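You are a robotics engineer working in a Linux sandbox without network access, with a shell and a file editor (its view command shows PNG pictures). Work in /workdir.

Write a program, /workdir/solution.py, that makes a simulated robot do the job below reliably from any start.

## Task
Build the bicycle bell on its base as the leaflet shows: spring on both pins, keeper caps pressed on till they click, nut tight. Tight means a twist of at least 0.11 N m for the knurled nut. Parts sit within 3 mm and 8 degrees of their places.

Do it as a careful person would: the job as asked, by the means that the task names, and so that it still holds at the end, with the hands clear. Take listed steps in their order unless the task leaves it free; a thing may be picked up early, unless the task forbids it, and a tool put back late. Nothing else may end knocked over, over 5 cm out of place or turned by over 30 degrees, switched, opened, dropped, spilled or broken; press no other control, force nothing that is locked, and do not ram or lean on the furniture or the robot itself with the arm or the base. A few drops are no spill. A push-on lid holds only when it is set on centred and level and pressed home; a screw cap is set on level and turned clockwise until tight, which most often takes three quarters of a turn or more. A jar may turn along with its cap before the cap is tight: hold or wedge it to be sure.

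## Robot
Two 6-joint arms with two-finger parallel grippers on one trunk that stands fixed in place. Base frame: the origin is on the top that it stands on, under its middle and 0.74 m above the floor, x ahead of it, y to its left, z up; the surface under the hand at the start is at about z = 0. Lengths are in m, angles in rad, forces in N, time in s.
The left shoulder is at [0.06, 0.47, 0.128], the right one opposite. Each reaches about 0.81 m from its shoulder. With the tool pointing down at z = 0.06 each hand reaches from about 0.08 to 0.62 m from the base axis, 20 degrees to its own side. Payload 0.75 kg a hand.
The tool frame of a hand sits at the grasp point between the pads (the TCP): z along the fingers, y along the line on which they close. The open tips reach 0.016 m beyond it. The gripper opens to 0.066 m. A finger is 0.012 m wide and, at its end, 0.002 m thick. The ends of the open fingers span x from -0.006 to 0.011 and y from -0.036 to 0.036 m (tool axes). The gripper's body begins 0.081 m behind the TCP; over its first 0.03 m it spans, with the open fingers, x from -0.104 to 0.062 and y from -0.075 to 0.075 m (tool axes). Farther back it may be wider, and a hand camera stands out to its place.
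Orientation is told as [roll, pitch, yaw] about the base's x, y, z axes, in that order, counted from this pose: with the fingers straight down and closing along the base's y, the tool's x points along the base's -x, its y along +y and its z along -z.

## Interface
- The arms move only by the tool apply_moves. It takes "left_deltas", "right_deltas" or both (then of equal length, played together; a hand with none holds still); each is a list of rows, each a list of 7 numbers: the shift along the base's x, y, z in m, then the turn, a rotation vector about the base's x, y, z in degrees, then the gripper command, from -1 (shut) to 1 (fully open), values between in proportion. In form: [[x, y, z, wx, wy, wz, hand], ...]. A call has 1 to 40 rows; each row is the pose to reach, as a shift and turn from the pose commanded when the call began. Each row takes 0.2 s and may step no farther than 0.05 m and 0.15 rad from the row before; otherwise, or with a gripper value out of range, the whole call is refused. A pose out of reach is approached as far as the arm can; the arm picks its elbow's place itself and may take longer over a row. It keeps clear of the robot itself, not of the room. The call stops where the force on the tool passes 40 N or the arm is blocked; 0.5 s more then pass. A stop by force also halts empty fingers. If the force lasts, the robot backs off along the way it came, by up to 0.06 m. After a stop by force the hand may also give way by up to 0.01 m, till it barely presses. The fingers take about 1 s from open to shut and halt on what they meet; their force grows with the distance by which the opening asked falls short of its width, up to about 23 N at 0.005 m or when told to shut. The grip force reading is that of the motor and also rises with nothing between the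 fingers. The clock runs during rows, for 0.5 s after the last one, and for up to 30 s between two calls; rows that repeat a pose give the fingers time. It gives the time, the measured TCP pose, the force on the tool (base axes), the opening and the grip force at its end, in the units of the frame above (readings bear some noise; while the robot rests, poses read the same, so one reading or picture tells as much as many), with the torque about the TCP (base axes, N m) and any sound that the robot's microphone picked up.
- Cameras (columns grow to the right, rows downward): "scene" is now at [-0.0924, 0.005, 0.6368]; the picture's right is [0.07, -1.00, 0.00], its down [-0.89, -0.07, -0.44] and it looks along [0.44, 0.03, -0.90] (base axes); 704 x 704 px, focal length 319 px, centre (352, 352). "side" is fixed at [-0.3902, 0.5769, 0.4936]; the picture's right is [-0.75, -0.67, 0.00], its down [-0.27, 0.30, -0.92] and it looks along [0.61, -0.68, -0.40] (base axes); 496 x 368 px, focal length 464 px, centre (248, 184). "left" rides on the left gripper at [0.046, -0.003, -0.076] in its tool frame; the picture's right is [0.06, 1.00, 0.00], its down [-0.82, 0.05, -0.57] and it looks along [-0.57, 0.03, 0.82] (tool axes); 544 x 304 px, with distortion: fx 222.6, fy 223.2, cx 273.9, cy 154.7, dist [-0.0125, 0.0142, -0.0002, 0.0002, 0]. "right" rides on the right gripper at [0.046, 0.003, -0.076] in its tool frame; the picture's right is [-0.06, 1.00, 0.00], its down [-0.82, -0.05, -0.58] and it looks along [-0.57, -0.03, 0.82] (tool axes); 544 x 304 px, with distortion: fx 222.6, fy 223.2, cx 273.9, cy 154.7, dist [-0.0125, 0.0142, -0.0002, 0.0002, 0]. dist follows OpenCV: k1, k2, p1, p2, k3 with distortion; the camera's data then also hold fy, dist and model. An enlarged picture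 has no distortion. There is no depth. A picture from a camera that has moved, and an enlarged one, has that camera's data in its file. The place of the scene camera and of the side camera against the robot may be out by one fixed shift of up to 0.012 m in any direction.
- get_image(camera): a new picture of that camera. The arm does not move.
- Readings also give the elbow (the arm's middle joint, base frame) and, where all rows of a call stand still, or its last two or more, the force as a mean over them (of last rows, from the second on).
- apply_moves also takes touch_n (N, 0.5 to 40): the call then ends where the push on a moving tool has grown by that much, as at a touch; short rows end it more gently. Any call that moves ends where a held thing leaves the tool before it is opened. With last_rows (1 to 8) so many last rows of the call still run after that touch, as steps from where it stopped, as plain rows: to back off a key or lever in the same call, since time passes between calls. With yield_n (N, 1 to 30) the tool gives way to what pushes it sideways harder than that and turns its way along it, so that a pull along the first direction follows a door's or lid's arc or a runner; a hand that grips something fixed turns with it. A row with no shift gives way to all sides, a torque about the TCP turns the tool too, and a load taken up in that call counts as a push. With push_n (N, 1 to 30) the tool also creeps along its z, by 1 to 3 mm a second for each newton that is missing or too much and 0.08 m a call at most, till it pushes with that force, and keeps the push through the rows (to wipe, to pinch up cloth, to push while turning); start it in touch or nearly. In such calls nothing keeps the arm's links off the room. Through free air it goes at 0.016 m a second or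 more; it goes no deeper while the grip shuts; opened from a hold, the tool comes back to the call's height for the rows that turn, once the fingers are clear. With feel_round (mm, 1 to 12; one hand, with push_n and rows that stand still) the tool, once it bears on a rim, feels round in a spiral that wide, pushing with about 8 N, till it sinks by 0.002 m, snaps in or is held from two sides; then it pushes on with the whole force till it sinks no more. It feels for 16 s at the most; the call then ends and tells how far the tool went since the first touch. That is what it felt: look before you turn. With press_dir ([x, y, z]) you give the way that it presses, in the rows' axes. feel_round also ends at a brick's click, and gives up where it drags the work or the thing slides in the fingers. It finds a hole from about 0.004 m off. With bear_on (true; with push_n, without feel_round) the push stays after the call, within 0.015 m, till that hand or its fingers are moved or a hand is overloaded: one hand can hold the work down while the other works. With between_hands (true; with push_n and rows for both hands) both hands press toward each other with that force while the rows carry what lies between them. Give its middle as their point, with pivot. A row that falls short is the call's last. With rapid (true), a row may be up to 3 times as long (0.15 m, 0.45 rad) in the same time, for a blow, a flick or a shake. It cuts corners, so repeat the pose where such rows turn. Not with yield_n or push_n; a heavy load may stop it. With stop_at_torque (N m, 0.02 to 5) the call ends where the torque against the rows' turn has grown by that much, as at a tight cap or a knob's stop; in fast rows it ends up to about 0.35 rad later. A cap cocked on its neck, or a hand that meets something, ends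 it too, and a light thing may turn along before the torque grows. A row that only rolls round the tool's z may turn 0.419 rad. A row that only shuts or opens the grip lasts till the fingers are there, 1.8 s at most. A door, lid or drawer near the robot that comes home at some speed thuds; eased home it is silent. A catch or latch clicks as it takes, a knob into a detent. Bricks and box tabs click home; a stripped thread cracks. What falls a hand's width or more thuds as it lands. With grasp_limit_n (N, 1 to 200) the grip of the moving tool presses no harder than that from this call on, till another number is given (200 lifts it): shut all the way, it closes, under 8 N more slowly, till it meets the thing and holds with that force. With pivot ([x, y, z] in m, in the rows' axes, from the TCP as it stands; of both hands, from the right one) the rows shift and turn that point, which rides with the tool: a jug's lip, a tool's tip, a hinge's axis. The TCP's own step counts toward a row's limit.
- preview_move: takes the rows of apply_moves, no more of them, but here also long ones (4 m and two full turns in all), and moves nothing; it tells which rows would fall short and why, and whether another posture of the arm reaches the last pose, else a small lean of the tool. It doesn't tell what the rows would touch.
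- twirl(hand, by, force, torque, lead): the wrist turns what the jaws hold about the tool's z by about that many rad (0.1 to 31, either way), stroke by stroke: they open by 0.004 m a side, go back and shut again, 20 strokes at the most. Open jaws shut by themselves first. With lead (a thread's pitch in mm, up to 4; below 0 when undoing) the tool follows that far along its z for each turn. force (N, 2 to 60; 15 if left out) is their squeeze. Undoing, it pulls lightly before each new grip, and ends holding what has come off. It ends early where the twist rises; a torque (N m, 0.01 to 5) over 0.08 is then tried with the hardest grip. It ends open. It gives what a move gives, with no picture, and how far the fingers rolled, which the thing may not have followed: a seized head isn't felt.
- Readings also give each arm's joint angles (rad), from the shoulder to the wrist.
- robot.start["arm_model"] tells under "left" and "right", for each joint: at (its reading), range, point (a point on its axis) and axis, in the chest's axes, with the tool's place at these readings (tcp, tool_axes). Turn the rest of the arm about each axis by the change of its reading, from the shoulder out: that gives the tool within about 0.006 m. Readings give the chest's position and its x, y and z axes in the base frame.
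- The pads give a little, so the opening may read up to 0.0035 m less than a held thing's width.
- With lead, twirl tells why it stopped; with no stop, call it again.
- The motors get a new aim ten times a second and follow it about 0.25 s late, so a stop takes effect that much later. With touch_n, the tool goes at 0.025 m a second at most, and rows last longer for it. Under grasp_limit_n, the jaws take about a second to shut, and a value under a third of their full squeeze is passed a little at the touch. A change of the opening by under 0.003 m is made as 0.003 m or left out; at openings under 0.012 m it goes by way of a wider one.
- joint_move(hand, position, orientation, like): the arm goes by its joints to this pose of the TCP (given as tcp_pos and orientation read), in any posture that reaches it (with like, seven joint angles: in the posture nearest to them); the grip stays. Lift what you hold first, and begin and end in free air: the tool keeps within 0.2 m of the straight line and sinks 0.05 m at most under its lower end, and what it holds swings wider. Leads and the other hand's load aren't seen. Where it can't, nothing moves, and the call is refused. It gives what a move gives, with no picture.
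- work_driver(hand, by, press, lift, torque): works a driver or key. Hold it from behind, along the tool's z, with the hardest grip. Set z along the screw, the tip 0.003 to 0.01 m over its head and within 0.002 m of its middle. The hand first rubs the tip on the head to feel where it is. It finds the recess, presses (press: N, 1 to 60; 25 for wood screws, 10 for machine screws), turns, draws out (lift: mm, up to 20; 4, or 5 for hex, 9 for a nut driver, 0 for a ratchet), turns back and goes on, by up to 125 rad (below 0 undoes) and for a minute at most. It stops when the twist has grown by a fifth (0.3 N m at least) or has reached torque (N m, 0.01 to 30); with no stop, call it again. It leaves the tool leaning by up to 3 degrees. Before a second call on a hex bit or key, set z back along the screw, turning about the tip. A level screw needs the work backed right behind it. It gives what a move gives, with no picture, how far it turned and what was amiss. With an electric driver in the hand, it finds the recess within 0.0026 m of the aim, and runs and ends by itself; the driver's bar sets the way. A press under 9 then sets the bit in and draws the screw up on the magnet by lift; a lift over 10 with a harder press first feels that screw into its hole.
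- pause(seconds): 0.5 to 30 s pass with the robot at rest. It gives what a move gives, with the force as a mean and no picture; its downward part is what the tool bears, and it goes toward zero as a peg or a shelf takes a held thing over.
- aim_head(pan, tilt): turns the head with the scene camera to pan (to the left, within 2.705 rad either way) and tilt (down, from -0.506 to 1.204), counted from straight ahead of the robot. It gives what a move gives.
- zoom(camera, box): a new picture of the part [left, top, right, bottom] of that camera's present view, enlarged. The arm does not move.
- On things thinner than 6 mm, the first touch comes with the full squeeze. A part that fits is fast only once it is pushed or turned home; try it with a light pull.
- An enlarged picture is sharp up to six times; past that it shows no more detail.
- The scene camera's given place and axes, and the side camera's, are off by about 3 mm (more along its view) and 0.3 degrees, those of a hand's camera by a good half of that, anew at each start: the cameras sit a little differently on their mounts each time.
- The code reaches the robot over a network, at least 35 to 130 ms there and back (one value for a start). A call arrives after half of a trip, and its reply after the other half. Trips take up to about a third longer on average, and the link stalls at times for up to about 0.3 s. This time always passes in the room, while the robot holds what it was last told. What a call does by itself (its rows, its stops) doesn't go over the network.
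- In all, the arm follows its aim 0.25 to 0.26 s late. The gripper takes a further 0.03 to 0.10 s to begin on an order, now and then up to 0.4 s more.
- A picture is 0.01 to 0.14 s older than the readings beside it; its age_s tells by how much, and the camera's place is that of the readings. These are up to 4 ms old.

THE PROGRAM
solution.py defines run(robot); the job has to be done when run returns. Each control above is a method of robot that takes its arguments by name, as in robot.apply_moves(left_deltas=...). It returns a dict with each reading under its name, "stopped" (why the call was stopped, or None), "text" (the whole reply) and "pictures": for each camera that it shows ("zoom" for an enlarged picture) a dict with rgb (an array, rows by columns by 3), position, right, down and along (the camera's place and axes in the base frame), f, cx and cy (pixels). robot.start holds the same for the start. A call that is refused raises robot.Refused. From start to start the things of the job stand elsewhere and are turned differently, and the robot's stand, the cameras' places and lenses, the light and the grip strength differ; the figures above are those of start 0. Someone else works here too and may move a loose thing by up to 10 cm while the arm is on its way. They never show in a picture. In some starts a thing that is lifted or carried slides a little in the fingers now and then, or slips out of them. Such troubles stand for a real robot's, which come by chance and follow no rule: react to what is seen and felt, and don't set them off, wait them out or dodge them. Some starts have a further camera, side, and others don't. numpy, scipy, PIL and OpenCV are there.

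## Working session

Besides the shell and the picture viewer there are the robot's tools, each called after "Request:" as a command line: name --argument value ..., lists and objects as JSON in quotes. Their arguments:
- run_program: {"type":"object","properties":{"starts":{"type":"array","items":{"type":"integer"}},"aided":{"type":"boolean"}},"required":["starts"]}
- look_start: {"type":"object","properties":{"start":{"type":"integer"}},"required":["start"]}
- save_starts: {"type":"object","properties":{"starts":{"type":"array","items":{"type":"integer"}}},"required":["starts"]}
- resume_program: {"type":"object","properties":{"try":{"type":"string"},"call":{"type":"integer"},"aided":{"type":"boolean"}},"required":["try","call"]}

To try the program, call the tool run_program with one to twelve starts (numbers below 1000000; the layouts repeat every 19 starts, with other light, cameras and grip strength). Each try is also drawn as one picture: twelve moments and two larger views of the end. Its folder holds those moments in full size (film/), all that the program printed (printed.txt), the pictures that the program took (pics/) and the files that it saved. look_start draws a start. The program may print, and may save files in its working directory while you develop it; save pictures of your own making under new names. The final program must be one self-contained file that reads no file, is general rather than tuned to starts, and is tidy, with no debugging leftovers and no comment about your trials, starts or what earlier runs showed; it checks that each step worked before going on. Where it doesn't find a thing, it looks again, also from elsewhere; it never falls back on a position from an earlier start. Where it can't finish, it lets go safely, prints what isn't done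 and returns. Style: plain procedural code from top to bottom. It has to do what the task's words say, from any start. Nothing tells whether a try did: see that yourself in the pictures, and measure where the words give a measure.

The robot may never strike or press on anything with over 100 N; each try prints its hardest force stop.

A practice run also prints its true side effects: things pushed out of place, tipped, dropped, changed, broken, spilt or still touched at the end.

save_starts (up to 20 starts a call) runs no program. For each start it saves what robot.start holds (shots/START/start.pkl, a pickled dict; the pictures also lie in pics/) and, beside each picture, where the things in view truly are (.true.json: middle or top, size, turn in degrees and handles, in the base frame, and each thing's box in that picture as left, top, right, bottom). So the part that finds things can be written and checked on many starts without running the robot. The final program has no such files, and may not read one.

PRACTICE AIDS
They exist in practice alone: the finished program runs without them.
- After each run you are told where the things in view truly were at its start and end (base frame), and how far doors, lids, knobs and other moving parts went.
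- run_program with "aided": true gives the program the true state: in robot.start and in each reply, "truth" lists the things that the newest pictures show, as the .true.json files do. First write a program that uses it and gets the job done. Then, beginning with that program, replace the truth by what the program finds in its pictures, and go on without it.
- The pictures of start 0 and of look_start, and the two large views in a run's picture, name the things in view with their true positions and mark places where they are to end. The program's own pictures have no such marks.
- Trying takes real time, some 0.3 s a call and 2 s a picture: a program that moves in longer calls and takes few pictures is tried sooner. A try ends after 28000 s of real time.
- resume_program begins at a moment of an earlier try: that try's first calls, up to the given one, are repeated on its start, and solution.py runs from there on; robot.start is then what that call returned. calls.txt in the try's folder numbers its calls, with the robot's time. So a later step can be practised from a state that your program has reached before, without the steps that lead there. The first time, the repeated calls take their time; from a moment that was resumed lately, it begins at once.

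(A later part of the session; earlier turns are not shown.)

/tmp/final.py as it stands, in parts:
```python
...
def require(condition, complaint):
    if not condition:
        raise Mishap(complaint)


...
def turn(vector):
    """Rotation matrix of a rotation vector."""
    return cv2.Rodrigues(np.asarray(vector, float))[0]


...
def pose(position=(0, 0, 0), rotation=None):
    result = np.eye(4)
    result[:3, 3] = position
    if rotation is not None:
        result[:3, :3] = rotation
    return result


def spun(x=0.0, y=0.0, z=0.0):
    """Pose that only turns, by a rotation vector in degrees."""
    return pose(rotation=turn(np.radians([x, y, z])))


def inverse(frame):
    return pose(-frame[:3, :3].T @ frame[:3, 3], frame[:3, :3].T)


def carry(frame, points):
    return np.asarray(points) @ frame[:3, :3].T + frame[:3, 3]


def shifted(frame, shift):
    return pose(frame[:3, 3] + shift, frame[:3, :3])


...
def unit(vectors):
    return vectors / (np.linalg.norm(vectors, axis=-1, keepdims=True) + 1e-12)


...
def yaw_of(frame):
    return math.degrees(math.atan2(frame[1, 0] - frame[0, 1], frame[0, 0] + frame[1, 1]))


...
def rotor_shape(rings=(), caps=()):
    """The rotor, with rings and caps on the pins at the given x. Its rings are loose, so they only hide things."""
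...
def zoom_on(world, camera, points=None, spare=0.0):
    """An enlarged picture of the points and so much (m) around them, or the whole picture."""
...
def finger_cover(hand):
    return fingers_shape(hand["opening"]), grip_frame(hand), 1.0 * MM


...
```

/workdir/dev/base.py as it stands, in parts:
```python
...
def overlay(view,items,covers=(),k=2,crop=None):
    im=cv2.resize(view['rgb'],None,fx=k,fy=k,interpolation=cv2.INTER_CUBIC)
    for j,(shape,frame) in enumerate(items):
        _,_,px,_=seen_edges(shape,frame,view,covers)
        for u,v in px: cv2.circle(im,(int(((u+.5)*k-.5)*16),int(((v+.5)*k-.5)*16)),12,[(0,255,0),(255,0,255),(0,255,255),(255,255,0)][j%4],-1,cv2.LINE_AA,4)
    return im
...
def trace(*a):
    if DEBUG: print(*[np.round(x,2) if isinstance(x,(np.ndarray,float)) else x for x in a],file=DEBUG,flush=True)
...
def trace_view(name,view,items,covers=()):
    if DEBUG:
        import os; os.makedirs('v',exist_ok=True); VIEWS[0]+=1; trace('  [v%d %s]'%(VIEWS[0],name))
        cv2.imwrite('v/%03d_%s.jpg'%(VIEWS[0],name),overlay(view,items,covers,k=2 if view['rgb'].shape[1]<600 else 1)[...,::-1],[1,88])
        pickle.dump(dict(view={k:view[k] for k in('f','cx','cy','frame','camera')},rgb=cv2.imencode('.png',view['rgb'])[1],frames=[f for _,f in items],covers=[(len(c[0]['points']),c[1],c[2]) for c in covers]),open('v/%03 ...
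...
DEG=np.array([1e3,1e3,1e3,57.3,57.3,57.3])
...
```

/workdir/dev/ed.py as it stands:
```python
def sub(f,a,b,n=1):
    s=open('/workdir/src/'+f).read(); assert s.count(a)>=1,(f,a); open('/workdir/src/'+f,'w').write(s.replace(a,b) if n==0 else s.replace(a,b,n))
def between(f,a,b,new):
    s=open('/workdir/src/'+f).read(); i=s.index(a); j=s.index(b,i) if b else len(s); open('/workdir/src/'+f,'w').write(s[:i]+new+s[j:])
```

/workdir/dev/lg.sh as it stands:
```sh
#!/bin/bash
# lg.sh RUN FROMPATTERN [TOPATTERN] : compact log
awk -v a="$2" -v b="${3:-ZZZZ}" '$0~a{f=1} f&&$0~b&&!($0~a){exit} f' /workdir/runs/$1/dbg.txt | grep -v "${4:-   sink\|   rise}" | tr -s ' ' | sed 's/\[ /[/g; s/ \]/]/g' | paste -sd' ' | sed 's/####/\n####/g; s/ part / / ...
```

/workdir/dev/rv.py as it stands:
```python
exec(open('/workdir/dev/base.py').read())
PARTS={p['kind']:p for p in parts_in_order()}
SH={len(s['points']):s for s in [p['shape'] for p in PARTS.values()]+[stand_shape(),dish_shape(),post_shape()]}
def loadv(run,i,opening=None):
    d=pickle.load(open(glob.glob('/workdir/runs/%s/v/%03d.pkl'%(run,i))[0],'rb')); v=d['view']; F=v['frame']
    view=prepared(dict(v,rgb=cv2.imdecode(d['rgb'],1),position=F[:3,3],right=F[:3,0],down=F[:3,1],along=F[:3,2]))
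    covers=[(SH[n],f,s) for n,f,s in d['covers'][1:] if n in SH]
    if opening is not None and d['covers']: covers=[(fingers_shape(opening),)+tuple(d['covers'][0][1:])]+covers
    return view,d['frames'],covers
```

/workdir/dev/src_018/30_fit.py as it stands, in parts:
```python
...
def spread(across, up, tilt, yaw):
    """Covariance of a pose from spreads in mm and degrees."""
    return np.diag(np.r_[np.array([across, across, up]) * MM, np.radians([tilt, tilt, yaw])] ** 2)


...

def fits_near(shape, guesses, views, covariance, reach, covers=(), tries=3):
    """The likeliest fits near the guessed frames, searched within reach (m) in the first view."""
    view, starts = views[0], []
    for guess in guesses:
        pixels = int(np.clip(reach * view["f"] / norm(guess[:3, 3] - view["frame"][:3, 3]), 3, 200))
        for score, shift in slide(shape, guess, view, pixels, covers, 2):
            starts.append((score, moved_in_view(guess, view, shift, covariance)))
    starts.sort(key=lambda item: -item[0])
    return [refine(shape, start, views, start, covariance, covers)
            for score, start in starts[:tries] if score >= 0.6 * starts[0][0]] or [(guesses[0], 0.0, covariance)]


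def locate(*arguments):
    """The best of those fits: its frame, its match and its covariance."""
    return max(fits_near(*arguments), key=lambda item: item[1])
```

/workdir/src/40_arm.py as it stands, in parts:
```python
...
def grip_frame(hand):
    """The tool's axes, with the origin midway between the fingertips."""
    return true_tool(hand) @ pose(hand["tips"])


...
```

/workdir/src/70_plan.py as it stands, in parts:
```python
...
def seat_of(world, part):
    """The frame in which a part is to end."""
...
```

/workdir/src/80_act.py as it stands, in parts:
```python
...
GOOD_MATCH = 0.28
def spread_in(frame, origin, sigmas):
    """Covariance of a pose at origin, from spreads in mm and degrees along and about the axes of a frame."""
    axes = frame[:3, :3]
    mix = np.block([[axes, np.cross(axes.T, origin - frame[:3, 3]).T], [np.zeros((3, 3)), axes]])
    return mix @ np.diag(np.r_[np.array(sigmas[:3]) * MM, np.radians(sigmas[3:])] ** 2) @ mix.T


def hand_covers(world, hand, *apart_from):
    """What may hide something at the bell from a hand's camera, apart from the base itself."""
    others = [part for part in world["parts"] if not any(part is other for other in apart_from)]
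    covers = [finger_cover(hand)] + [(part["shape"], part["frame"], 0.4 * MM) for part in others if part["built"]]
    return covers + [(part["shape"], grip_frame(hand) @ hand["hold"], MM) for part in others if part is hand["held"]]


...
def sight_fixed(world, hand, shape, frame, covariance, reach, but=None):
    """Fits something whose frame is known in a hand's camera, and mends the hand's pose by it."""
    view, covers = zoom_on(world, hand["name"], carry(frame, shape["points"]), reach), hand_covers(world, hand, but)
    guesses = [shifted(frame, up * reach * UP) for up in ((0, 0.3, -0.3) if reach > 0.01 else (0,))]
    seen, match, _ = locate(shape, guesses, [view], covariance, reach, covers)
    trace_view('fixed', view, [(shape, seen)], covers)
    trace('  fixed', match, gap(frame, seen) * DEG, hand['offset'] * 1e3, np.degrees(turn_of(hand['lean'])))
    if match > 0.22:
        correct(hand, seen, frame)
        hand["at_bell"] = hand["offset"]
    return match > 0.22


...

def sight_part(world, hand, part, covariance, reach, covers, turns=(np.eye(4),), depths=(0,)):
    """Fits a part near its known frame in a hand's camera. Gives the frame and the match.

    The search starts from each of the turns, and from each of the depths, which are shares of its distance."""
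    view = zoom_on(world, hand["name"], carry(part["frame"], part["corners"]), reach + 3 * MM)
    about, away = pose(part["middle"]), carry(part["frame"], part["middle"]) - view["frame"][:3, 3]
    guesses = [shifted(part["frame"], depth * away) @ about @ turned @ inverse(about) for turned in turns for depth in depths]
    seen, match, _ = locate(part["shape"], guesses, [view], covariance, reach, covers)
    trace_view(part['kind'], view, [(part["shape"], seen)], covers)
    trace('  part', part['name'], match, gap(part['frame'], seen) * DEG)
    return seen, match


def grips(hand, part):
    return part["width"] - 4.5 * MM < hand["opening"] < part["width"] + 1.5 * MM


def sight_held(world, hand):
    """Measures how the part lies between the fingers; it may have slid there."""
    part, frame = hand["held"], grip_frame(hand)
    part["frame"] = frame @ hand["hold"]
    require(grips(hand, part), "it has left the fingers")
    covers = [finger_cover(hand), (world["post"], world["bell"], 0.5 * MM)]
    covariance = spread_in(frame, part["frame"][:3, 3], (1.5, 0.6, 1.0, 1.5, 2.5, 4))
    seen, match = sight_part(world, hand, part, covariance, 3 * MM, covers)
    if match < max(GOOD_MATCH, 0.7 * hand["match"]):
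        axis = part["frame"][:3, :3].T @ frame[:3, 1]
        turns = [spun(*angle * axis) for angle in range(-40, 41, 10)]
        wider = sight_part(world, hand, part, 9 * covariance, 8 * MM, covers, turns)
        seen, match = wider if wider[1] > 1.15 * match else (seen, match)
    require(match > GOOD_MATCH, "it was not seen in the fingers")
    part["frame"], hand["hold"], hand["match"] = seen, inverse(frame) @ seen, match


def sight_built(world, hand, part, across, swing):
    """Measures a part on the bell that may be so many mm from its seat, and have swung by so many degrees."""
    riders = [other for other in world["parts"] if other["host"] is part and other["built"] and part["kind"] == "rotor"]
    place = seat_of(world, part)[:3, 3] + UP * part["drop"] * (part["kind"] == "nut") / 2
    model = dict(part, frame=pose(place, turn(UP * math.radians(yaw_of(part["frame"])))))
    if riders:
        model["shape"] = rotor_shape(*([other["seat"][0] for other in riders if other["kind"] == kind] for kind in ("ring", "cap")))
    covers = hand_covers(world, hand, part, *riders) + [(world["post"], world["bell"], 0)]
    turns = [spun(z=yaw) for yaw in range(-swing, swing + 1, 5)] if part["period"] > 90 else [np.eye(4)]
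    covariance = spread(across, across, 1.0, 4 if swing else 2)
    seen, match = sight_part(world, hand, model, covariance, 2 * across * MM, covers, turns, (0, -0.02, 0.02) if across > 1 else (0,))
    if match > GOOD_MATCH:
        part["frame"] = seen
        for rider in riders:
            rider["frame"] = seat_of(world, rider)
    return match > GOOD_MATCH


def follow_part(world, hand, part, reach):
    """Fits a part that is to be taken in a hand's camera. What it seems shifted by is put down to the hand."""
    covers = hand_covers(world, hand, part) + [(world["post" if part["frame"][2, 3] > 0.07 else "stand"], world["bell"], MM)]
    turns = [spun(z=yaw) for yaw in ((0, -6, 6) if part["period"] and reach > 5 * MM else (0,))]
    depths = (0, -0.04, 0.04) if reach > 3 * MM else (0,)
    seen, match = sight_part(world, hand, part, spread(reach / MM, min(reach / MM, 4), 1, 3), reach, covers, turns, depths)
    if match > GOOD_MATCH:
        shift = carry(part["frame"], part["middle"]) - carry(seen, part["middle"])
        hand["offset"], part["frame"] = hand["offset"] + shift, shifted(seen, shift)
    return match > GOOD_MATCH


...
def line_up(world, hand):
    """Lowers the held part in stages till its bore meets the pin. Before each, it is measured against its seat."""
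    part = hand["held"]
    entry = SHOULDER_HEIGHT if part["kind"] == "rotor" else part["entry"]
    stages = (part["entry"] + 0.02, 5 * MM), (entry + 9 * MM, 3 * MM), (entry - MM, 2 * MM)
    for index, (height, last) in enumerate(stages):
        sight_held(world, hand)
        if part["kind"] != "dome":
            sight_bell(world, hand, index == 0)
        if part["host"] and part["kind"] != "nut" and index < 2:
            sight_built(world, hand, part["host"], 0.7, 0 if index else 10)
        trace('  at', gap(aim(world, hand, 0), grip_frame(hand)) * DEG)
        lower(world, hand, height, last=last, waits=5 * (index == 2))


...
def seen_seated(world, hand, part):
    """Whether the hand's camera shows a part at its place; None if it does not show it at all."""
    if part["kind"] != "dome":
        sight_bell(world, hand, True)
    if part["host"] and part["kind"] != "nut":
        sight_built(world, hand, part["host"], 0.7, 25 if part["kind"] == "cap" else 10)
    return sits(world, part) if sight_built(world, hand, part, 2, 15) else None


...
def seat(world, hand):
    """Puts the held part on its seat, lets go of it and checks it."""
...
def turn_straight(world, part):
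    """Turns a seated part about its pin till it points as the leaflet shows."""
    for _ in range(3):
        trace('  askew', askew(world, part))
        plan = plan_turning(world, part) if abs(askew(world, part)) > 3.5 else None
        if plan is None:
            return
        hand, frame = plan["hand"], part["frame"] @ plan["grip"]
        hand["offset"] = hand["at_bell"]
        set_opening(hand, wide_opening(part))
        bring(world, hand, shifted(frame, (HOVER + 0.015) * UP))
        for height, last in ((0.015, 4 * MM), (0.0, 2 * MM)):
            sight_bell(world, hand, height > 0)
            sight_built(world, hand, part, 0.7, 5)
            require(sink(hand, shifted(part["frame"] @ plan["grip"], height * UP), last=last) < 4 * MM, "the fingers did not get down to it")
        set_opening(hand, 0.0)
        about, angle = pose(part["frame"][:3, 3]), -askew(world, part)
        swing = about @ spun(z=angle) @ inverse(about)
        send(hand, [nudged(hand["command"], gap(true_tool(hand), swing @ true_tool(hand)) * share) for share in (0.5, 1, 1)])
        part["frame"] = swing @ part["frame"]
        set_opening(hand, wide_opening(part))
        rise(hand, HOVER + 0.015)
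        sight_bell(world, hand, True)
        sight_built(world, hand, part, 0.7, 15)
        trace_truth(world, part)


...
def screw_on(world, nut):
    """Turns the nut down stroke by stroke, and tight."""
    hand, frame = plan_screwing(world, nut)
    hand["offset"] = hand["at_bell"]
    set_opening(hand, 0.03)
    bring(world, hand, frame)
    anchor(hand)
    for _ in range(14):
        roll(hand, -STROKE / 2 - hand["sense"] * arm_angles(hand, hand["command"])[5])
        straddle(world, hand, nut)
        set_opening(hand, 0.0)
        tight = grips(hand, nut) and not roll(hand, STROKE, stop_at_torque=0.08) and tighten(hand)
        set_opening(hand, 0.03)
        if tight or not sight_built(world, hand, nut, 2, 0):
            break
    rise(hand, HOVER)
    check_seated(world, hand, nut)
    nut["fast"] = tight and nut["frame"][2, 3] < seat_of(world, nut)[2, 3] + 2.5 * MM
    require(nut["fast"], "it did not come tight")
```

View /tmp/m.png

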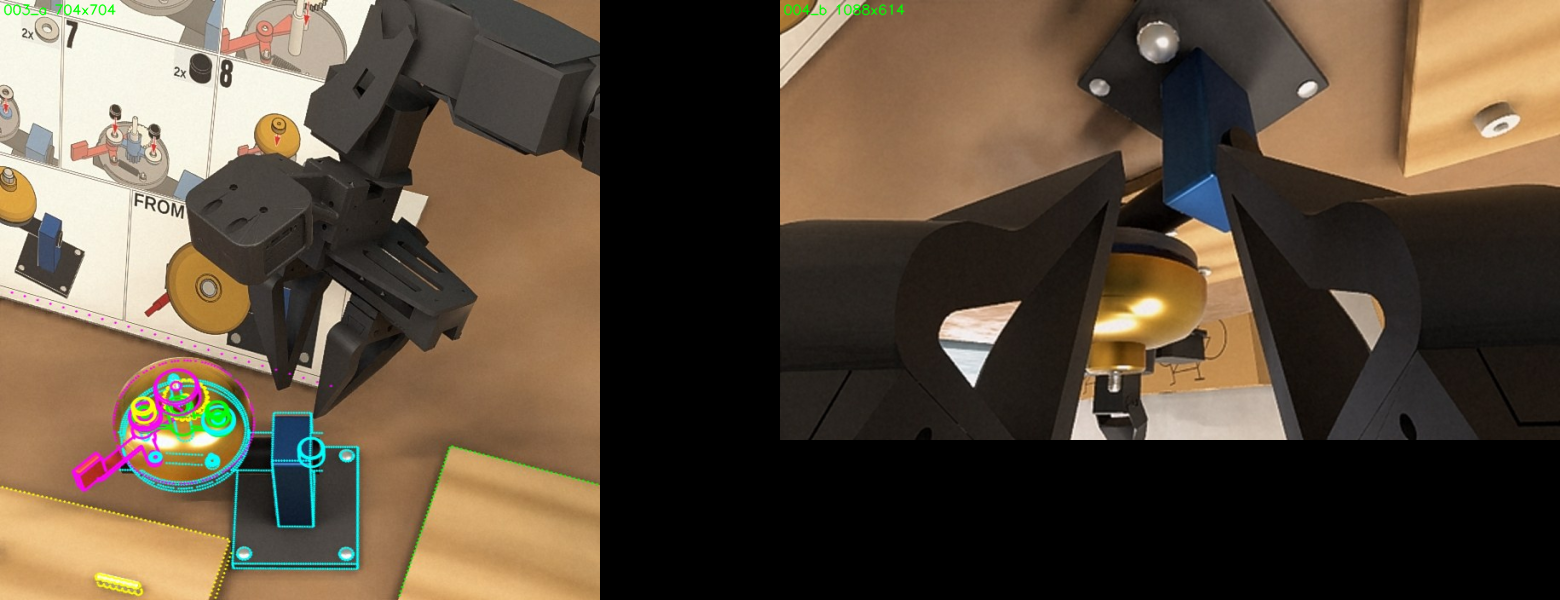

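```bash
cd /workdir; cp -r src /tmp/src_bak1; python - <<'E'
exec(open('dev/ed.py').read())
sub('30_fit.py','covers=(), tries=3):','covers=(), tries=6):')
# ---- fixed things: depth starts
sub('80_act.py','''    guesses = [shifted(frame, up * reach * UP) for up in ((0, 0.3, -0.3) if reach > 0.01 else (0,))]
    seen, match, _ = locate(shape, guesses, [view], covariance, reach, covers)
''','''    deeper = unit(frame[:3, 3] - view["frame"][:3, 3]) * math.sqrt(covariance[2, 2])
    guesses = [shifted(frame, share * deeper) for share in (0, 0.9, -0.9, 1.8, -1.8)]
    seen, match, _ = locate(shape, guesses, [view], covariance, reach, covers, 8)
''')
between('80_act.py','def sight_part(','def grips(','''def close_up(world, hand, part, reach):
    return zoom_on(world, hand["name"], carry(part["frame"], part["corners"]), reach + 3 * MM)


def fit_part(view, part, covariance, reach, covers, turns=(np.eye(4),), depths=(0,)):
    """Fits a part near its known frame. Gives the frame and the match.

    The search starts from each of the turns, and from each of the depths, which are shares of its distance."""
    about, away = pose(part["middle"]), carry(part["frame"], part["middle"]) - view["frame"][:3, 3]
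    guesses = [shifted(part["frame"], depth * away) @ about @ turned @ inverse(about) for turned in turns for depth in depths]
    seen, match, _ = locate(part["shape"], guesses, [view], covariance, reach, covers)
    trace_view(part['kind'], view, [(part["shape"], seen)], covers)
    trace('  part', part['name'], match, gap(part['frame'], seen) * DEG)
    return seen, match


''')
between('80_act.py','def sight_held(','def follow_part(','''def sight_held(world, hand):
    """Measures how the part lies between the fingers; it may have slid or twisted there."""
    part, frame = hand["held"], grip_frame(hand)
    part["frame"] = frame @ hand["hold"]
    require(grips(hand, part), "it has left the fingers")
    covers = [finger_cover(hand), (world["post"], world["bell"], 0.5 * MM)]
    covariance = spread_in(frame, part["frame"][:3, 3], (1.5, 0.6, 1.0, 1.5, 2.5, 4))
    seen, match = fit_part(close_up(world, hand, part, 3 * MM), part, covariance, 3 * MM, covers)
    if match < max(0.4, 0.8 * hand["match"]):
        axes = part["frame"][:3, :3].T @ frame[:3, :3]
        turns = [spun(*pitch * axes[:, 1]) @ spun(z=yaw) for pitch in range(-40, 41, 10)
                 for yaw in ((0, 6, -6, 12, -12) if part["period"] > 90 else (0,))]
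        wider = fit_part(close_up(world, hand, part, 8 * MM), part, 9 * covariance, 8 * MM, covers, turns)
        seen, match = wider if wider[1] > 1.15 * match else (seen, match)
    require(match > GOOD_MATCH, "it was not seen in the fingers")
    part["frame"], hand["hold"], hand["match"] = seen, inverse(frame) @ seen, max(match, 0.9 * hand["match"])


def sight_built(world, hand, part, swing, loose=False):
    """Measures a part on the bell that may have swung by so many degrees or, if loose, be off its seat."""
    riders = [other for other in world["parts"] if other["host"] is part and other["built"] and part["kind"] == "rotor"]
    place = seat_of(world, part)[:3, 3] + UP * part["drop"] * (part["kind"] == "nut") / 2
    model = dict(part, frame=pose(place, turn(UP * math.radians(yaw_of(part["frame"])))))
    if part["kind"] == "spring":
        model["frame"], swing = seat_of(world, part), 0
    if riders:
        model["shape"] = rotor_shape(*([other["seat"][0] for other in riders if other["kind"] == kind] for kind in ("ring", "cap")))
    covers = hand_covers(world, hand, part, *riders) + [(world["post"], world["bell"], 0)]
    turns = [spun(z=yaw) for yaw in (range(-swing, swing + 1, 5) if part["period"] > 90 else (0,))]
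    view = close_up(world, hand, model, 4 * MM if loose else 1.5 * MM)
    seen, match = fit_part(view, model, spread(0.7, 0.7, 1.0, 4 if swing else 1), 1.4 * MM, covers, turns)
    if loose:
        turns = [spun(z=yaw) for yaw in (0, 7, -7)] if part["kind"] == "spring" else turns
        free = fit_part(view, model, spread(2, 2, 2, 4), 4 * MM, covers, turns, (0, -0.02, 0.02, -0.04))
        seen, match = free if free[1] > (1.0 if part["kind"] == "nut" else 1.15) * match else (seen, match)
    if match > GOOD_MATCH:
        part["frame"] = seen
        for rider in riders:
            rider["frame"] = seat_of(world, rider)
    return match > GOOD_MATCH


''')
sub('80_act.py','''    seen, match = sight_part(world, hand, part, spread(reach / MM, min(reach / MM, 4), 1, 3), reach, covers, turns, depths)
''','''    covariance = spread(reach / MM, min(reach / MM, 4), 1, 3)
    seen, match = fit_part(close_up(world, hand, part, reach), part, covariance, reach, covers, turns, depths)
''')
sub('80_act.py','sight_built(world, hand, part["host"], 0.7, 0 if index else 10)','sight_built(world, hand, part["host"], 0 if index else 10)')
sub('80_act.py','sight_built(world, hand, part["host"], 0.7, 25 if','sight_built(world, hand, part["host"], 25 if')
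sub('80_act.py','sight_built(world, hand, part, 2, 15)','sight_built(world, hand, part, 15, True)')
sub('80_act.py','sight_built(world, hand, part, 0.7, 5)','sight_built(world, hand, part, 5)')
sub('80_act.py','sight_built(world, hand, part, 0.7, 15)','sight_built(world, hand, part, 15)')
sub('80_act.py','sight_built(world, hand, nut, 2, 0)','sight_built(world, hand, nut, 0, True)')
E
grep -n "sight_built\|sight_part" src/*.py | cut -c1-170; for s in 1 7 9; do echo == $s; bash dev/lg.sh 023_start$s "== plan spring" "MISHAP" | cut -c1-2600; echo; done
```

```text
src/80_act.py:98:def sight_built(world, hand, part, swing, loose=False):
src/80_act.py:241:            sight_built(world, hand, part["host"], 0 if index else 10)
src/80_act.py:280:        sight_built(world, hand, part["host"], 25 if part["kind"] == "cap" else 10)
src/80_act.py:281:    return sits(world, part) if sight_built(world, hand, part, 15, True) else None
src/80_act.py:355:            sight_built(world, hand, part, 5)
src/80_act.py:365:        sight_built(world, hand, part, 15)
src/80_act.py:416:        if tight or not sight_built(world, hand, nut, 0, True):
== 1
== plan spring 1.1 left -12.0 travel left 0.2 0.2 -4.43 [22.15 29.49] v31 spring 0.52 [-2.92 0.14 0.77 0.05 0.74 0.21] v32 spring 0.58 [0.19 0.32 0.69 0.04 1.07 0.01] v33 spring 0.56 [0.19 0. 0.04 -0.02 -0.03 0.02] shut 39.3 v34 spring 0.5 [-0.2 0.24 0.23 0.04 -1.03 -0.04] v35 spring 0.55 [0.08 0.01 -0.1 -0.38 -0.35 -0.14] travel left 0.2 0.2 -4.27 [26.1 20.96] v36 spring 0.54 [-0.34 0.37 -0.06 -0.23 -0.33 0.09] v37 fixed 0.53 [2.16 0.83 -4.96 0.14 0.21 1.26] [3.65 3.63 -2.28] [0.37 0.24 -1.91] v38 fixed 0.67 [2.07 -0.21 4.36 0.15 -0.63 -1.3] [1.18 3.59 2.59] [0.49 0.01 -3.17] v39 lever 0.68 [-0.07 0.1 0.17 -1.99 -0.92 -0.13] at [-3.72 0.92 73.07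 2.75 2.14 -0.04] v40 spring 0.51 [-0.32 -0.01 0.4 0.28 0.51 -0.09] v41 fixed 0.65 [-0.14 -0.18 0.64 -0. 0.09 0.03] [0.07 3.43 -1.48] [-0.15 0.17 -1.87] v42 lever 0.69 [-0.26 0.11 -0.2 -2.28 -0.67 0.01] at [-0.44 0.65 26.01 -0.31 0.36 -0.35] v43 spring 0.49 [0.25 -0.15 -0.39 0.28 0.07 -0.13] v44 fixed 0.63 [0.2 -0.06 -0.18 -0.03 -0.06 -0.06] [0.15 3.62 -2.15] [-0.07 0.13 -1.9] at [0.4 -0.27 15.28 -0.17 -0.42 0.17] short -0.14 seated True [-0.48 0.54 2.46 -0.15 -0.14 0.17] open False [-0.2 -0.33 0.2] v45 fixed 0.5 [-2.41 0.03 -4.95 -0.4 1.14 1.47] [-0.01 3.64 -1.95] [-0.11 0.18 -1.84] v46 fixed 0.36 [-0.16 0.18 -0.38 0.16 0.1 0.52] [0.7 3.57 2.57] [1.09 0. -3.31] v47 lever 0.53 [2.28 0.77 1.75 -0.01 -0.74 -4.72] v48 spring 0.64 [0.71 0.43 4.02 -0.31 -1.74 -1.78] sits spring [0.29 0.48 3.97 1.12 0.39 4.07] 1.44 1.76 TRUTH bell yaw -89.8 lever [0.311, 0.071] z[0.078, 0.095] y-93 t0; spring [0.301, 0.04] z[0.078, 0.084] y86 t0; dome [0.377, 0.04] z[-0.001, 0.043] y-176 t5 travel left 0.04 0.04 1.28 [23.21 29.13] v49 v50 fixed 0.48 [-2.32 0.94 5.42 -0.51 -0.9 -2.49] [0.72 3.84 2.91] [1.11 -0.19 -3.82] v51 fixed 0.64 [0.08 0.06 -0.09 0.17 0.06 0.36] [4.69 0.72 -2.06] [0.51 0.68 -1.34] v52 lever 0.59 [0.01 0.37 -0.02 -0.11 -0.64 1.9] v53 spring 0.42 [0.99 0.4 -3.2 -0.13 -0.01 4.37] sits spring [0.25 0.43 -3.24 1.72 0.37 -3.16] 2.55 0.13

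== 7
== plan spring 3.35 left 36.0 travel left 0.1 0.17 3.0 [20. 22.03] v32 spring 0.57 [-5.7 -1.86 1.96 0.07 0.55 0.02] v33 spring 0.6 [-0.01 -1.09 0.4 0.36 1.05 0.05] v34 spring 0.55 [0.08 -1.53 0.13 0.3 0.26 0.13] shut 39.4 v35 spring 0.52 [-0.01 -0.34 0.38 -0.26 0.79 -0.06] v36 spring 0.5 [0.12 0.1 0.02 0.95 2.3 0.15] travel left 0.04 0.04 1.57 [17.36 20.02] v37 spring 0.51 [-0.13 -0.07 -0.01 -0.96 -0.1 -0.04] v38 fixed 0.66 [-3.16 0.61 0.31 1.25 -0.22 0.86] [-5.53 -3.96 -1.38] [-0.58 0.33 2.34] v39 fixed 0.72 [0.02 -0.02 0.03 0.07 0.25 -0.06] [-1.94 -1.89 -1.64] [-1.08 -0.83 1.47] v40 lever 0.65 [0.2 0.16 0.06 -1.02 -1.35 0.12] at [-0.99 4.05 87.99 -1.45 0.92 0.05] v41 spring 0.56 [-0.01 0.21 -0.01 -0.38 0.03 -0.19] v42 fixed 0.73 [-0.23 -0.82 -0.16 0.07 0.05 0.09] [-2.41 -1.77 -1.79] [-0.85 -0.96 1.53] v43 lever 0.66 [0.42 0.25 -0.38 -2.16 -1. -0.17] at [0.56 1.16 23.88 -0.43 0.2 0.13] v44 spring 0.59 [-0.08 -0.18 -0.28 -0.02 0.06 -0.02] v45 fixed 0.7 [-0.18 -0.13 -0.18 -0. 0.06 -0.24] [-2.21 -0.86 -1.65] [-0.82 -1.04 1.44] at [0.83 -0.39 14.65 0.09 -0.2 0.54] short 0.61 seated True [-0.22 -0.81 3.2 0.02 0.03 0.06] open False [0.66 -0.4 0.06] v46 fixed 0.64 [0.57 1.01 0.14 -0.01 -0.18 0.41] [-2.05 -0.84 -1.5] [-0.77 -1.06 1.68] v47 fixed 0.71 [0.02 -0.01 0.08 -0.08 0.13 -0.15] [-2.39 -1.67 -1.55] [-0.94 -1.01 1.28] v48 lever 0.7 [0.24 -0.11 -0.19 -0.35 0.38 2.84] v49 spring 0.59 [0.59 -0.38 -3.71 0.04 -0.01 -2.11] sits spring [0.98 -0.42 -3.7 0.21 -0.33 -3.72] -1.34 0.04 TRUTH bell yaw -90.5 lever [0.161, 0.12] z[0.078, 0.095] y-86 t0; spring [0.151, 0.089] z[0.078, 0.085] y-95 t0 travel left 0.1 0.04 3.0 [25.35 28.1] v50 v51 fixed 0.54 [3.65 -3.43 0.62 -1.46 0.14 -0.91] [-2.59 -1.85 -1.7] [-0.8 -0.95 1.42] v52 fixed 0.68 [0.12 -0.05 -0.39 0.18 -0.21 0.21] [-6.57 -1.71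 -2.29] [-0.3 0.43 2.34] v53 lever 0.62 [0.34 -0.13 -0.16 0.08 -0.48 -0.14] v54 spring 0.56 [0.72 -0.32 -3.37 -0.23 0.07 1.36] sits spring [0.7 -0.32 -3.44 0.74 -0.32 -3.3] 0.07 0.24

== 9
== plan spring 1.24 right -12.0 travel left 0 0.02 3.0 [22.81 121.68] travel right 0.2 0.2 -1.94 [121.92 25.58] v30 spring 0.58 [2.34 2.76 3.93 0.93 1.41 -0.38] v31 spring 0.59 [-0.12 -0.03 -0.32 0.35 0.36 0.47] v32 spring 0.6 [0.19 -0.05 0.08 0.04 -0.47 0.32] shut 39.4 v33 spring 0.54 [-0.82 -2.1 0.25 -0.15 -0.37 0.25] v34 spring 0.55 [-0.13 -0.1 0.24 -0.35 -0.38 -0.1] travel right 0.2 0.2 -0.68 [21.91 14.83] v35 spring 0.31 [-1.56 -0.43 -0.04 -0.13 -0.86 -0.65] v36 spring 0.33 [-2.2 -0.33 -0.2 -0.24 -0.83 -2.41] v37 fixed 0.62 [1.44 -3.24 -1.39 -0.3 0.21 0.15] [-1.19 1.08 5.06] [3.57 -0.62 0.01] v38 fixed 0.68 [0.18 0.05 0.27 -0.01 -0.18 0.27] [-2.98 3.86 6.41] [3.5 -0.99 -0.13] v39 lever 0.68 [-0.3 0.25 -0.26 -0.67 0.22 0.08] at [-3.03 2.79 76.23 -2.69 1.21 -1.15] v40 spring 0.31 [3.94 0.01 0.08 0.21 0.22 -0.89] v41 fixed 0.61 [0.35 0.16 -0.22 0.09 0.14 0.54] [-2.83 3.9 6.21] [3.67 -0.93 -0.4] v42 lever 0.71 [-0.4 0.32 -0.38 -0.43 0.2 -0.08] at [3.48 0.81 25.77 0.33 -0.16 -1.76] v43 spring 0.32 [-0.25 0.12 0.02 0.47 0.35 0.69] v44 fixed 0.58 [0.28 0.17 -0.1 0.02 -0.05 0.09] [-3.28 4. 6.37] [3.5 -0.92 -0.94] at [0.02 -0.62 15.15 0.54 0.4 -0.12] short 0.23 seated True [-0.02 -0.1 2.85 0.31 0.25 0.09] open False [-0. 0.5 -0.5] v45 fixed 0.62 [-0.43 -0.57 -0.11 -0.01 0.16 -0.8] [-3.53 3.88 6.49] [3.54 -0.88 -1.03] v46 fixed 0.66 [0.17 0.02 0.27 -0.1 -0.21 0.34] [-3.37 4.14 6.55] [3.41 -0.93 -0.23] v47 lever 0.71 [0.11 0.18 -0.23 -0.72 0.03 0.9] v48 spring 0.55 [-0.07 -0.3 -2.76 -0.18 0.06 -4.39] sits spring [0.83 -0.42 -2.82 -0.97 -0.18 -2.71] -3.14 0.19 TRUTH bell yaw -90.3 lever [0.261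, -0.03] z[0.078, 0.095] y-86 t0; spring [0.249, -0.061] z[0.078, 0.084] y93 t0 travel right 0.04 0.04 2.36 [22.45 26.39] v49 v50 fixed 0.42 [2.2 7.86 4.97 0.79 -0.32 -0.31] [-3.2 4.09 6.36] [3.64 -0.94 -0.58] v51 fixed 0.58 [0.08 0.09 -0.11 0.26 0. -0.04] [-4.79 -2.61 1.75] [3.63 -0.09 -0.3] v52 lever 0.57 [0.1 0.15 0.08 0.12 -0.08 0.11] v53 spring 0.45 [2.95 -0.3 -3.38 -0.17 0.47 1.08] sits spring [3.53 -0.37 -3.45 2.36 -0.23 -3.31] -2.02 0.5
```

```bash
cd /workdir; cat > /tmp/sp.py <<'E'
exec(open('/workdir/dev/rv.py').read())
ims=[]
for run,i in (('023_start1',53),('023_start7',49),('023_start7',54),('023_start9',48),('023_start9',53)):
    view,frames,covers=loadv(run,i,0.0448 if i<50 else 0.066)
    lever=[c for c in covers if c[0] is PARTS['lever']['shape']][0]; bell=covers[-1][1]
    sp=dict(PARTS['spring'],host=dict(frame=lever[1])); sp['frame']=seat_of(dict(bell=bell),sp)
    a=fit_part(view,sp,spread(.7,.7,1,1),1.4*MM,covers)
    b=fit_part(view,sp,spread(2,2,2,4),4*MM,covers,[spun(z=y) for y in (0,7,-7)],(0,-.02,.02,-.04))
    print(run,i,'tight %.2f'%a[1],gap(sp['frame'],a[0])*DEG,'free %.2f'%b[1],gap(sp['frame'],b[0])*DEG)
    ims.append(overlay(view,[(sp['shape'],a[0]),(sp['shape'],b[0])],covers))
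cv2.imwrite('/tmp/m.png',np.vstack([np.hstack([cv2.resize(x,(760,430)) for x in (ims+ims[:1])[k:k+2]]) for k in (0,2,4)])[...,::-1])
E
python /tmp/sp.py
```

```text
023_start1 53 tight 0.49 [ 0.585  0.417 -1.037 -0.317  0.918  0.189] free 0.51 [ 0.736  0.43  -1.364  0.375  1.299  0.508]
023_start7 49 tight 0.55 [-0.285 -0.034 -1.168  0.553  0.494  0.773] free 0.58 [ 0.555 -0.36  -3.566  0.243 -0.115 -1.223]
023_start7 54 tight 0.54 [-0.074 -0.103 -1.141 -0.239  0.632  0.719] free 0.56 [ 0.733 -0.318 -3.414 -0.724  0.24  -0.086]
023_start9 48 tight 0.35 [-0.191 -0.018 -0.808  0.215 -0.624 -0.193] free 0.66 [-2.773  0.057 -0.949 -0.166 -1.957  8.794]
023_start9 53 tight 0.27 [ 0.781  0.021 -0.324  0.497  1.387 -0.   ] free 0.45 [ 2.798 -0.282 -3.144 -0.306  1.054 -2.107]
```

View /tmp/m.png

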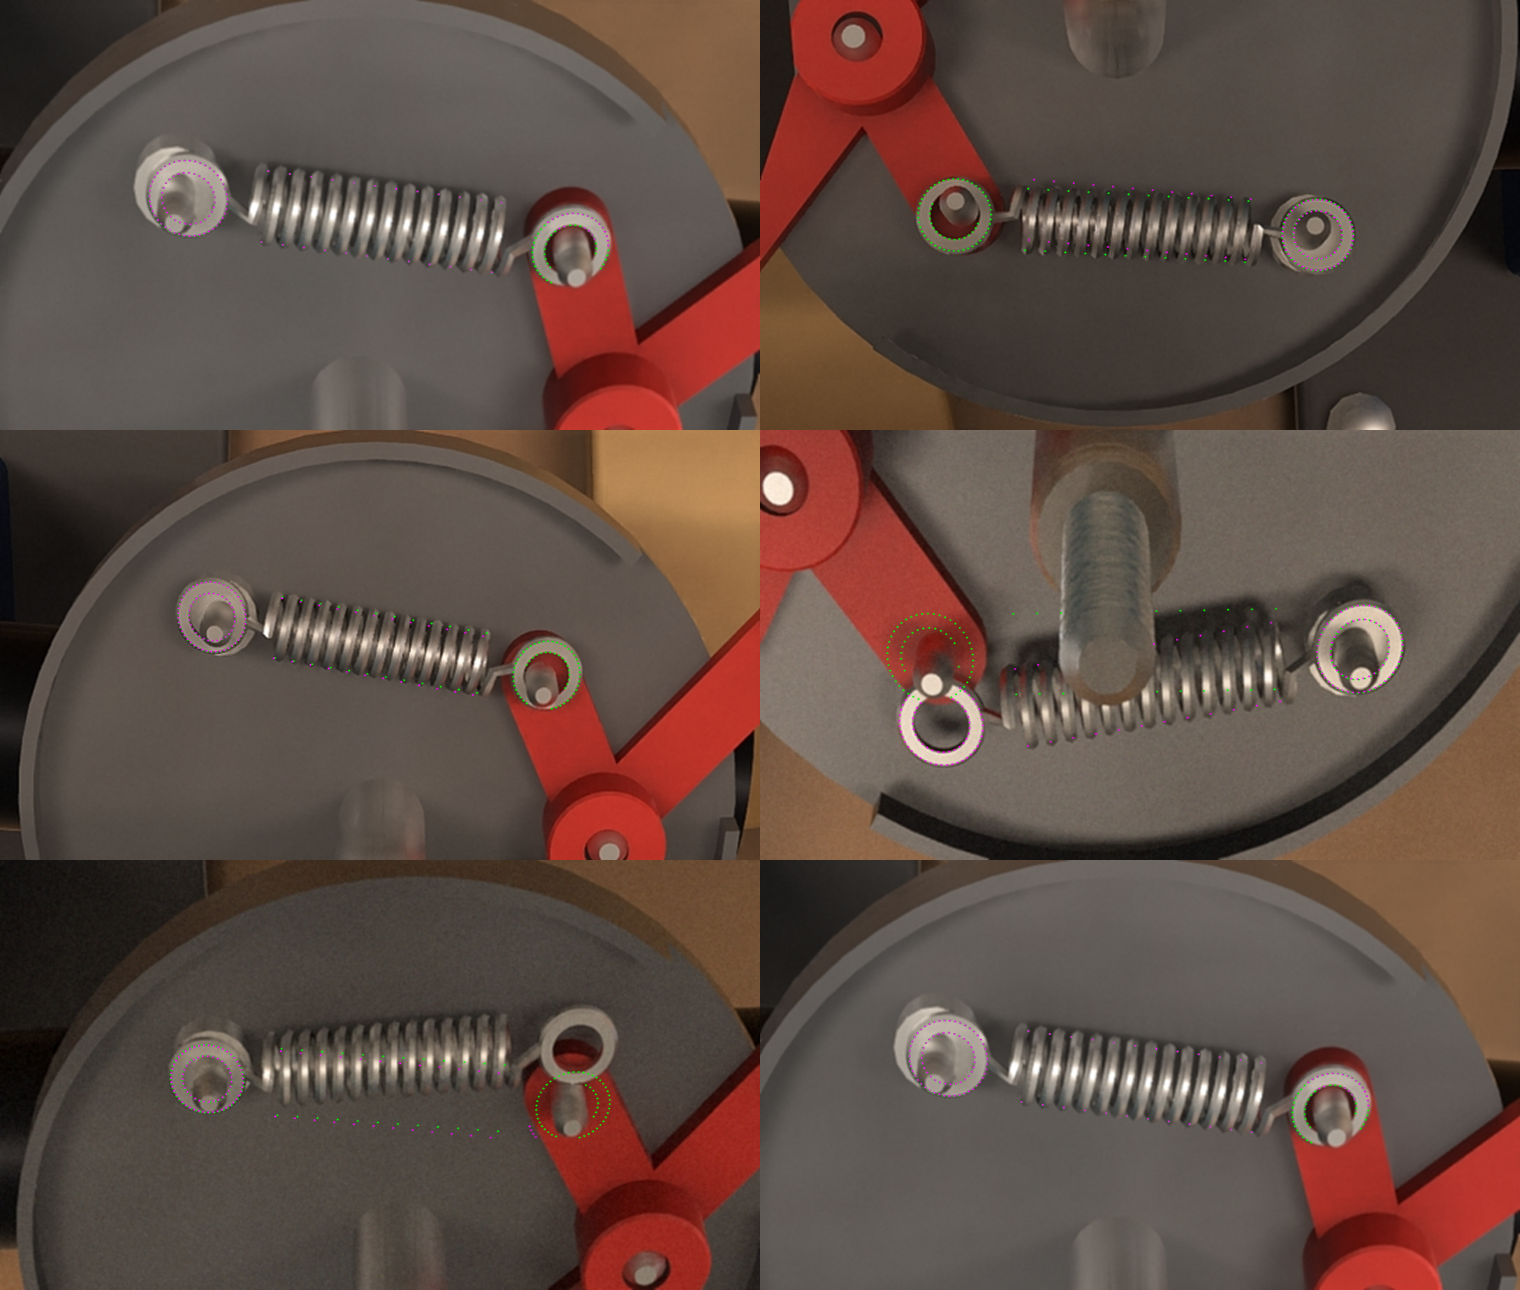

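```bash
cd /workdir; sed -i 's/^    a=fit_part/    covers=[c for c in covers if c is not lever]\n    a=fit_part/' /tmp/sp.py; python /tmp/sp.py; cat dev/plan.py; bash dev/lg.sh 023_start8 "checkpoint.* nut" "ZZZ" | cut -c1-900 | head -14; cat runs/023_start8/printed.txt
```

```text
023_start1 53 tight 0.47 [ 0.594  0.417 -1.042 -0.2    0.753  0.236] free 0.49 [ 0.71   0.426 -1.283  0.348  1.027  0.489]
023_start7 49 tight 0.55 [-0.274 -0.042 -1.219  0.571  0.484  0.759] free 0.57 [-0.275 -0.057 -1.26   1.292  1.485  0.85 ]
023_start7 54 tight 0.52 [-0.044 -0.112 -1.207 -0.198  0.47   0.705] free 0.53 [ 0.023 -0.129 -1.434  0.56   0.491  0.927]
023_start9 48 tight 0.30 [-0.082  0.022 -0.363  0.63  -0.327 -0.144] free 0.63 [-2.776  0.056 -0.955 -0.139 -1.779  8.772]
023_start9 53 tight 0.25 [0.204 0.125 0.701 0.904 1.665 0.277] free 0.53 [-1.609  0.051 -0.921 -0.108  2.21   9.05 ]
exec(open('/workdir/dev/base.py').read())
from fake import Fake
def offline(n):
    r=Fake(n); H={k:new_hand(r,k) for k in('left','right')}; D=pickle.load(open(f'/workdir/dev/w{n}.pkl','rb')); st=pickle.load(open(f'/workdir/shots/{n}/start.pkl','rb'))
    w=dict(robot=r,hands=H,lenses={k:lens_of(st['pictures'][k],new_hand(type('R',(),dict(start=st)),k)['read']) for k in H},fixed=[(robot_shape(H.values()),np.eye(4))],parts=parts_in_order(),stand=stand_shape(),post=post_shape(),bell=D['S'])
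    w['fixed']+=[(w['stand'],D['S']),(gear_board_shape(),D['B'][0]),(dome_board_shape(),D['B'][1])]+([(leaflet_shape(),D['L'])] if D['L'] is not None else [])
    T={t['name'].split()[-1]:t for t in r.truth}
    for p,F in zip(w['parts'],D['P']):
        t=T.get(p['kind'])
        if F is None or (p['kind']=='nut' and t['tilt']==0): F=pose([*(t['centre'][:2]+D['B'][0][:2,3]-[u for u in r.truth if u['name']=='gear board'][0]['centre'][:2]),t['foot_top_z'][0]])@spun(z=t['yaw'])
        if not p['rest']: F[2,3]+=t['centre'][2]-carry(F,p['middle'])[2]
        p['frame']=F
    return w
def desc(p,pl):
    G=pl['grip']; return '%s%s%.0f%s'%(p['kind'][:2],pl['hand']['name'][0].upper(),np.degrees(math.atan2(G[2,0],-G[2,2])),('r%.0f'%np.degrees(math.asin(G[2,1])) if abs(G[2,1])>.01 else '')+('s' if pl['back'][2]<.999 else ''))
if __name__=='__main__':
  for n in eval(sys.argv[1]):
    w=offline(n); t0=time.time(); s='%d:'%n
    for p in w['parts']:
        on=len(sys.argv)<3 or p['kind'] in sys.argv[2]
        for k in range(4 if on else 0):
            c,pl=plan_direct(w,p)
            if pl: s+=' %s(%.1f)'%(desc(p,pl),c); break
            c,pl=plan_relay(w,p)
            if not pl: s+=' %s-FAIL'%p['kind']; break
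            B=obstacles(standing(w,p)); F0=F=plan_place(B,free_spots(w,B,p),pl['hand'],p,pl['grip'])[1]
            s+=' [%s(%.1f)>%s]'%(desc(p,pl),c,np.round(F[:3,3]*100).astype(int))
            z=F[:3,2]; z2=UP if z[2]>.7 else unit(z*[1,1,0]); F=pose(F[:3,3],turn(unit(np.cross(z,z2))*math.acos(min(1,z@z2)))@F[:3,:3]); F[2,3]+=carry(F0,p['corners'])[:,2].min()-carry(F,p['corners'])[:,2].min(); p['frame']=F; p['rest']=None
        p['frame']=seat_of(w,p); p['built']=True
        if on and p['kind']=='cap':
            pl=plan_press(w,p); s+=' P%s'%(pl[0]['name'][0]+'%.0f'%(180-lean_of(pl[1])) if pl else '-FAIL')
        if on and p['name'] in('lever','second cap'):
            pl=plan_turning(w,p['host'] or p); s+=' T%s'%(desc(p,pl)[2:] if pl else '-FAIL')
        if on and p['kind']=='nut':
            h,f=plan_screwing(w,p); s+=' S%s%.1f'%(h['name'][0],reach_cost(h,shifted(f,-HOVER*UP),HOVER))
    print(s,'%.0fs'%(time.time()-t0),flush=True)

#### checkpoint 814 nut t=704 travel left 0 0.02 3.39 [43.39 118.81] travel right 0.2 0.2 -7.55 [124.15 13.39] v190 v191 identify nut right [58.9 -33.31 20.9] 84.73 0.11 MISHAP nut what was taken for it is something else 
#### checkpoint 827 nut t=722 travel right 0.04 0.04 0.4 [20.19 125.26] board 3.54 0.43 board 3.99 0.52 board 3.32 0.11 board 2.88 0.05 board 2.85 0.05 travel right 0 0.02 3.89 [125.92 43.89] v192 v193 identify nut right [197.44 -129.64 11.56] 92.16 0.11 v194 identify nut right [197.11 -203.99 25.59] 6.87 0.2 v195 identify nut right [208.34 -232.14 9.32] 93.26 0.1 travel right 0 0.02 15.8 [55.8 125.26] travel left 0 0.02 14.21 [117.69 54.21] v196 v197 identify nut left [233.01 -536.83 -2.26] 8.84 0.13 v198 identify nut left [-50.54 -432.16 3.49] 6.6 0.13 travel left 0 0.02 22.21 [62.21 118.12] travel right 0 0.02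 3.0 [125.02 28.06] v199 v200 identify nut right [256.07 189.42 -6.71] 5.64 0.34 v201 identify nut right [268.64 215.12 7.95] 15.03 0.13 v202 identify nut right [272.57 247.56 13.87] 12.07 0.16 v203 identify nut right [-58.25 199.73 7.89] 12.88 0.16 v204 identify nut right [-72.8
#### checkpoint 873 nut t=776 MISHAP nut no hand can take it 
#### checkpoint 876 nut t=778 MISHAP nut no hand can take it 
#### checkpoint 878 nut t=780 MISHAP nut no hand can take it 
#### checkpoint 881 nut t=783 MISHAP nut no hand can take it 
#### checkpoint 885 nut t=786 MISHAP nut no hand can take it 
#### checkpoint 893 nut t=790 MISHAP nut no hand can take it travel left 0 0.02 83.17 [208.66 123.17]
Trouble with the second cap: it did not click
Trouble with the nut: what was taken for it is something else
Trouble with the nut: no hand can take it
Trouble with the nut: no hand can take it
Trouble with the nut: no hand can take it
Trouble with the nut: no hand can take it
Trouble with the nut: no hand can take it
Trouble with the nut: no hand can take it
Trouble with the nut: no hand can take it
Stopped: the nut could not be fitted
Not fitted: nut
time 798
```

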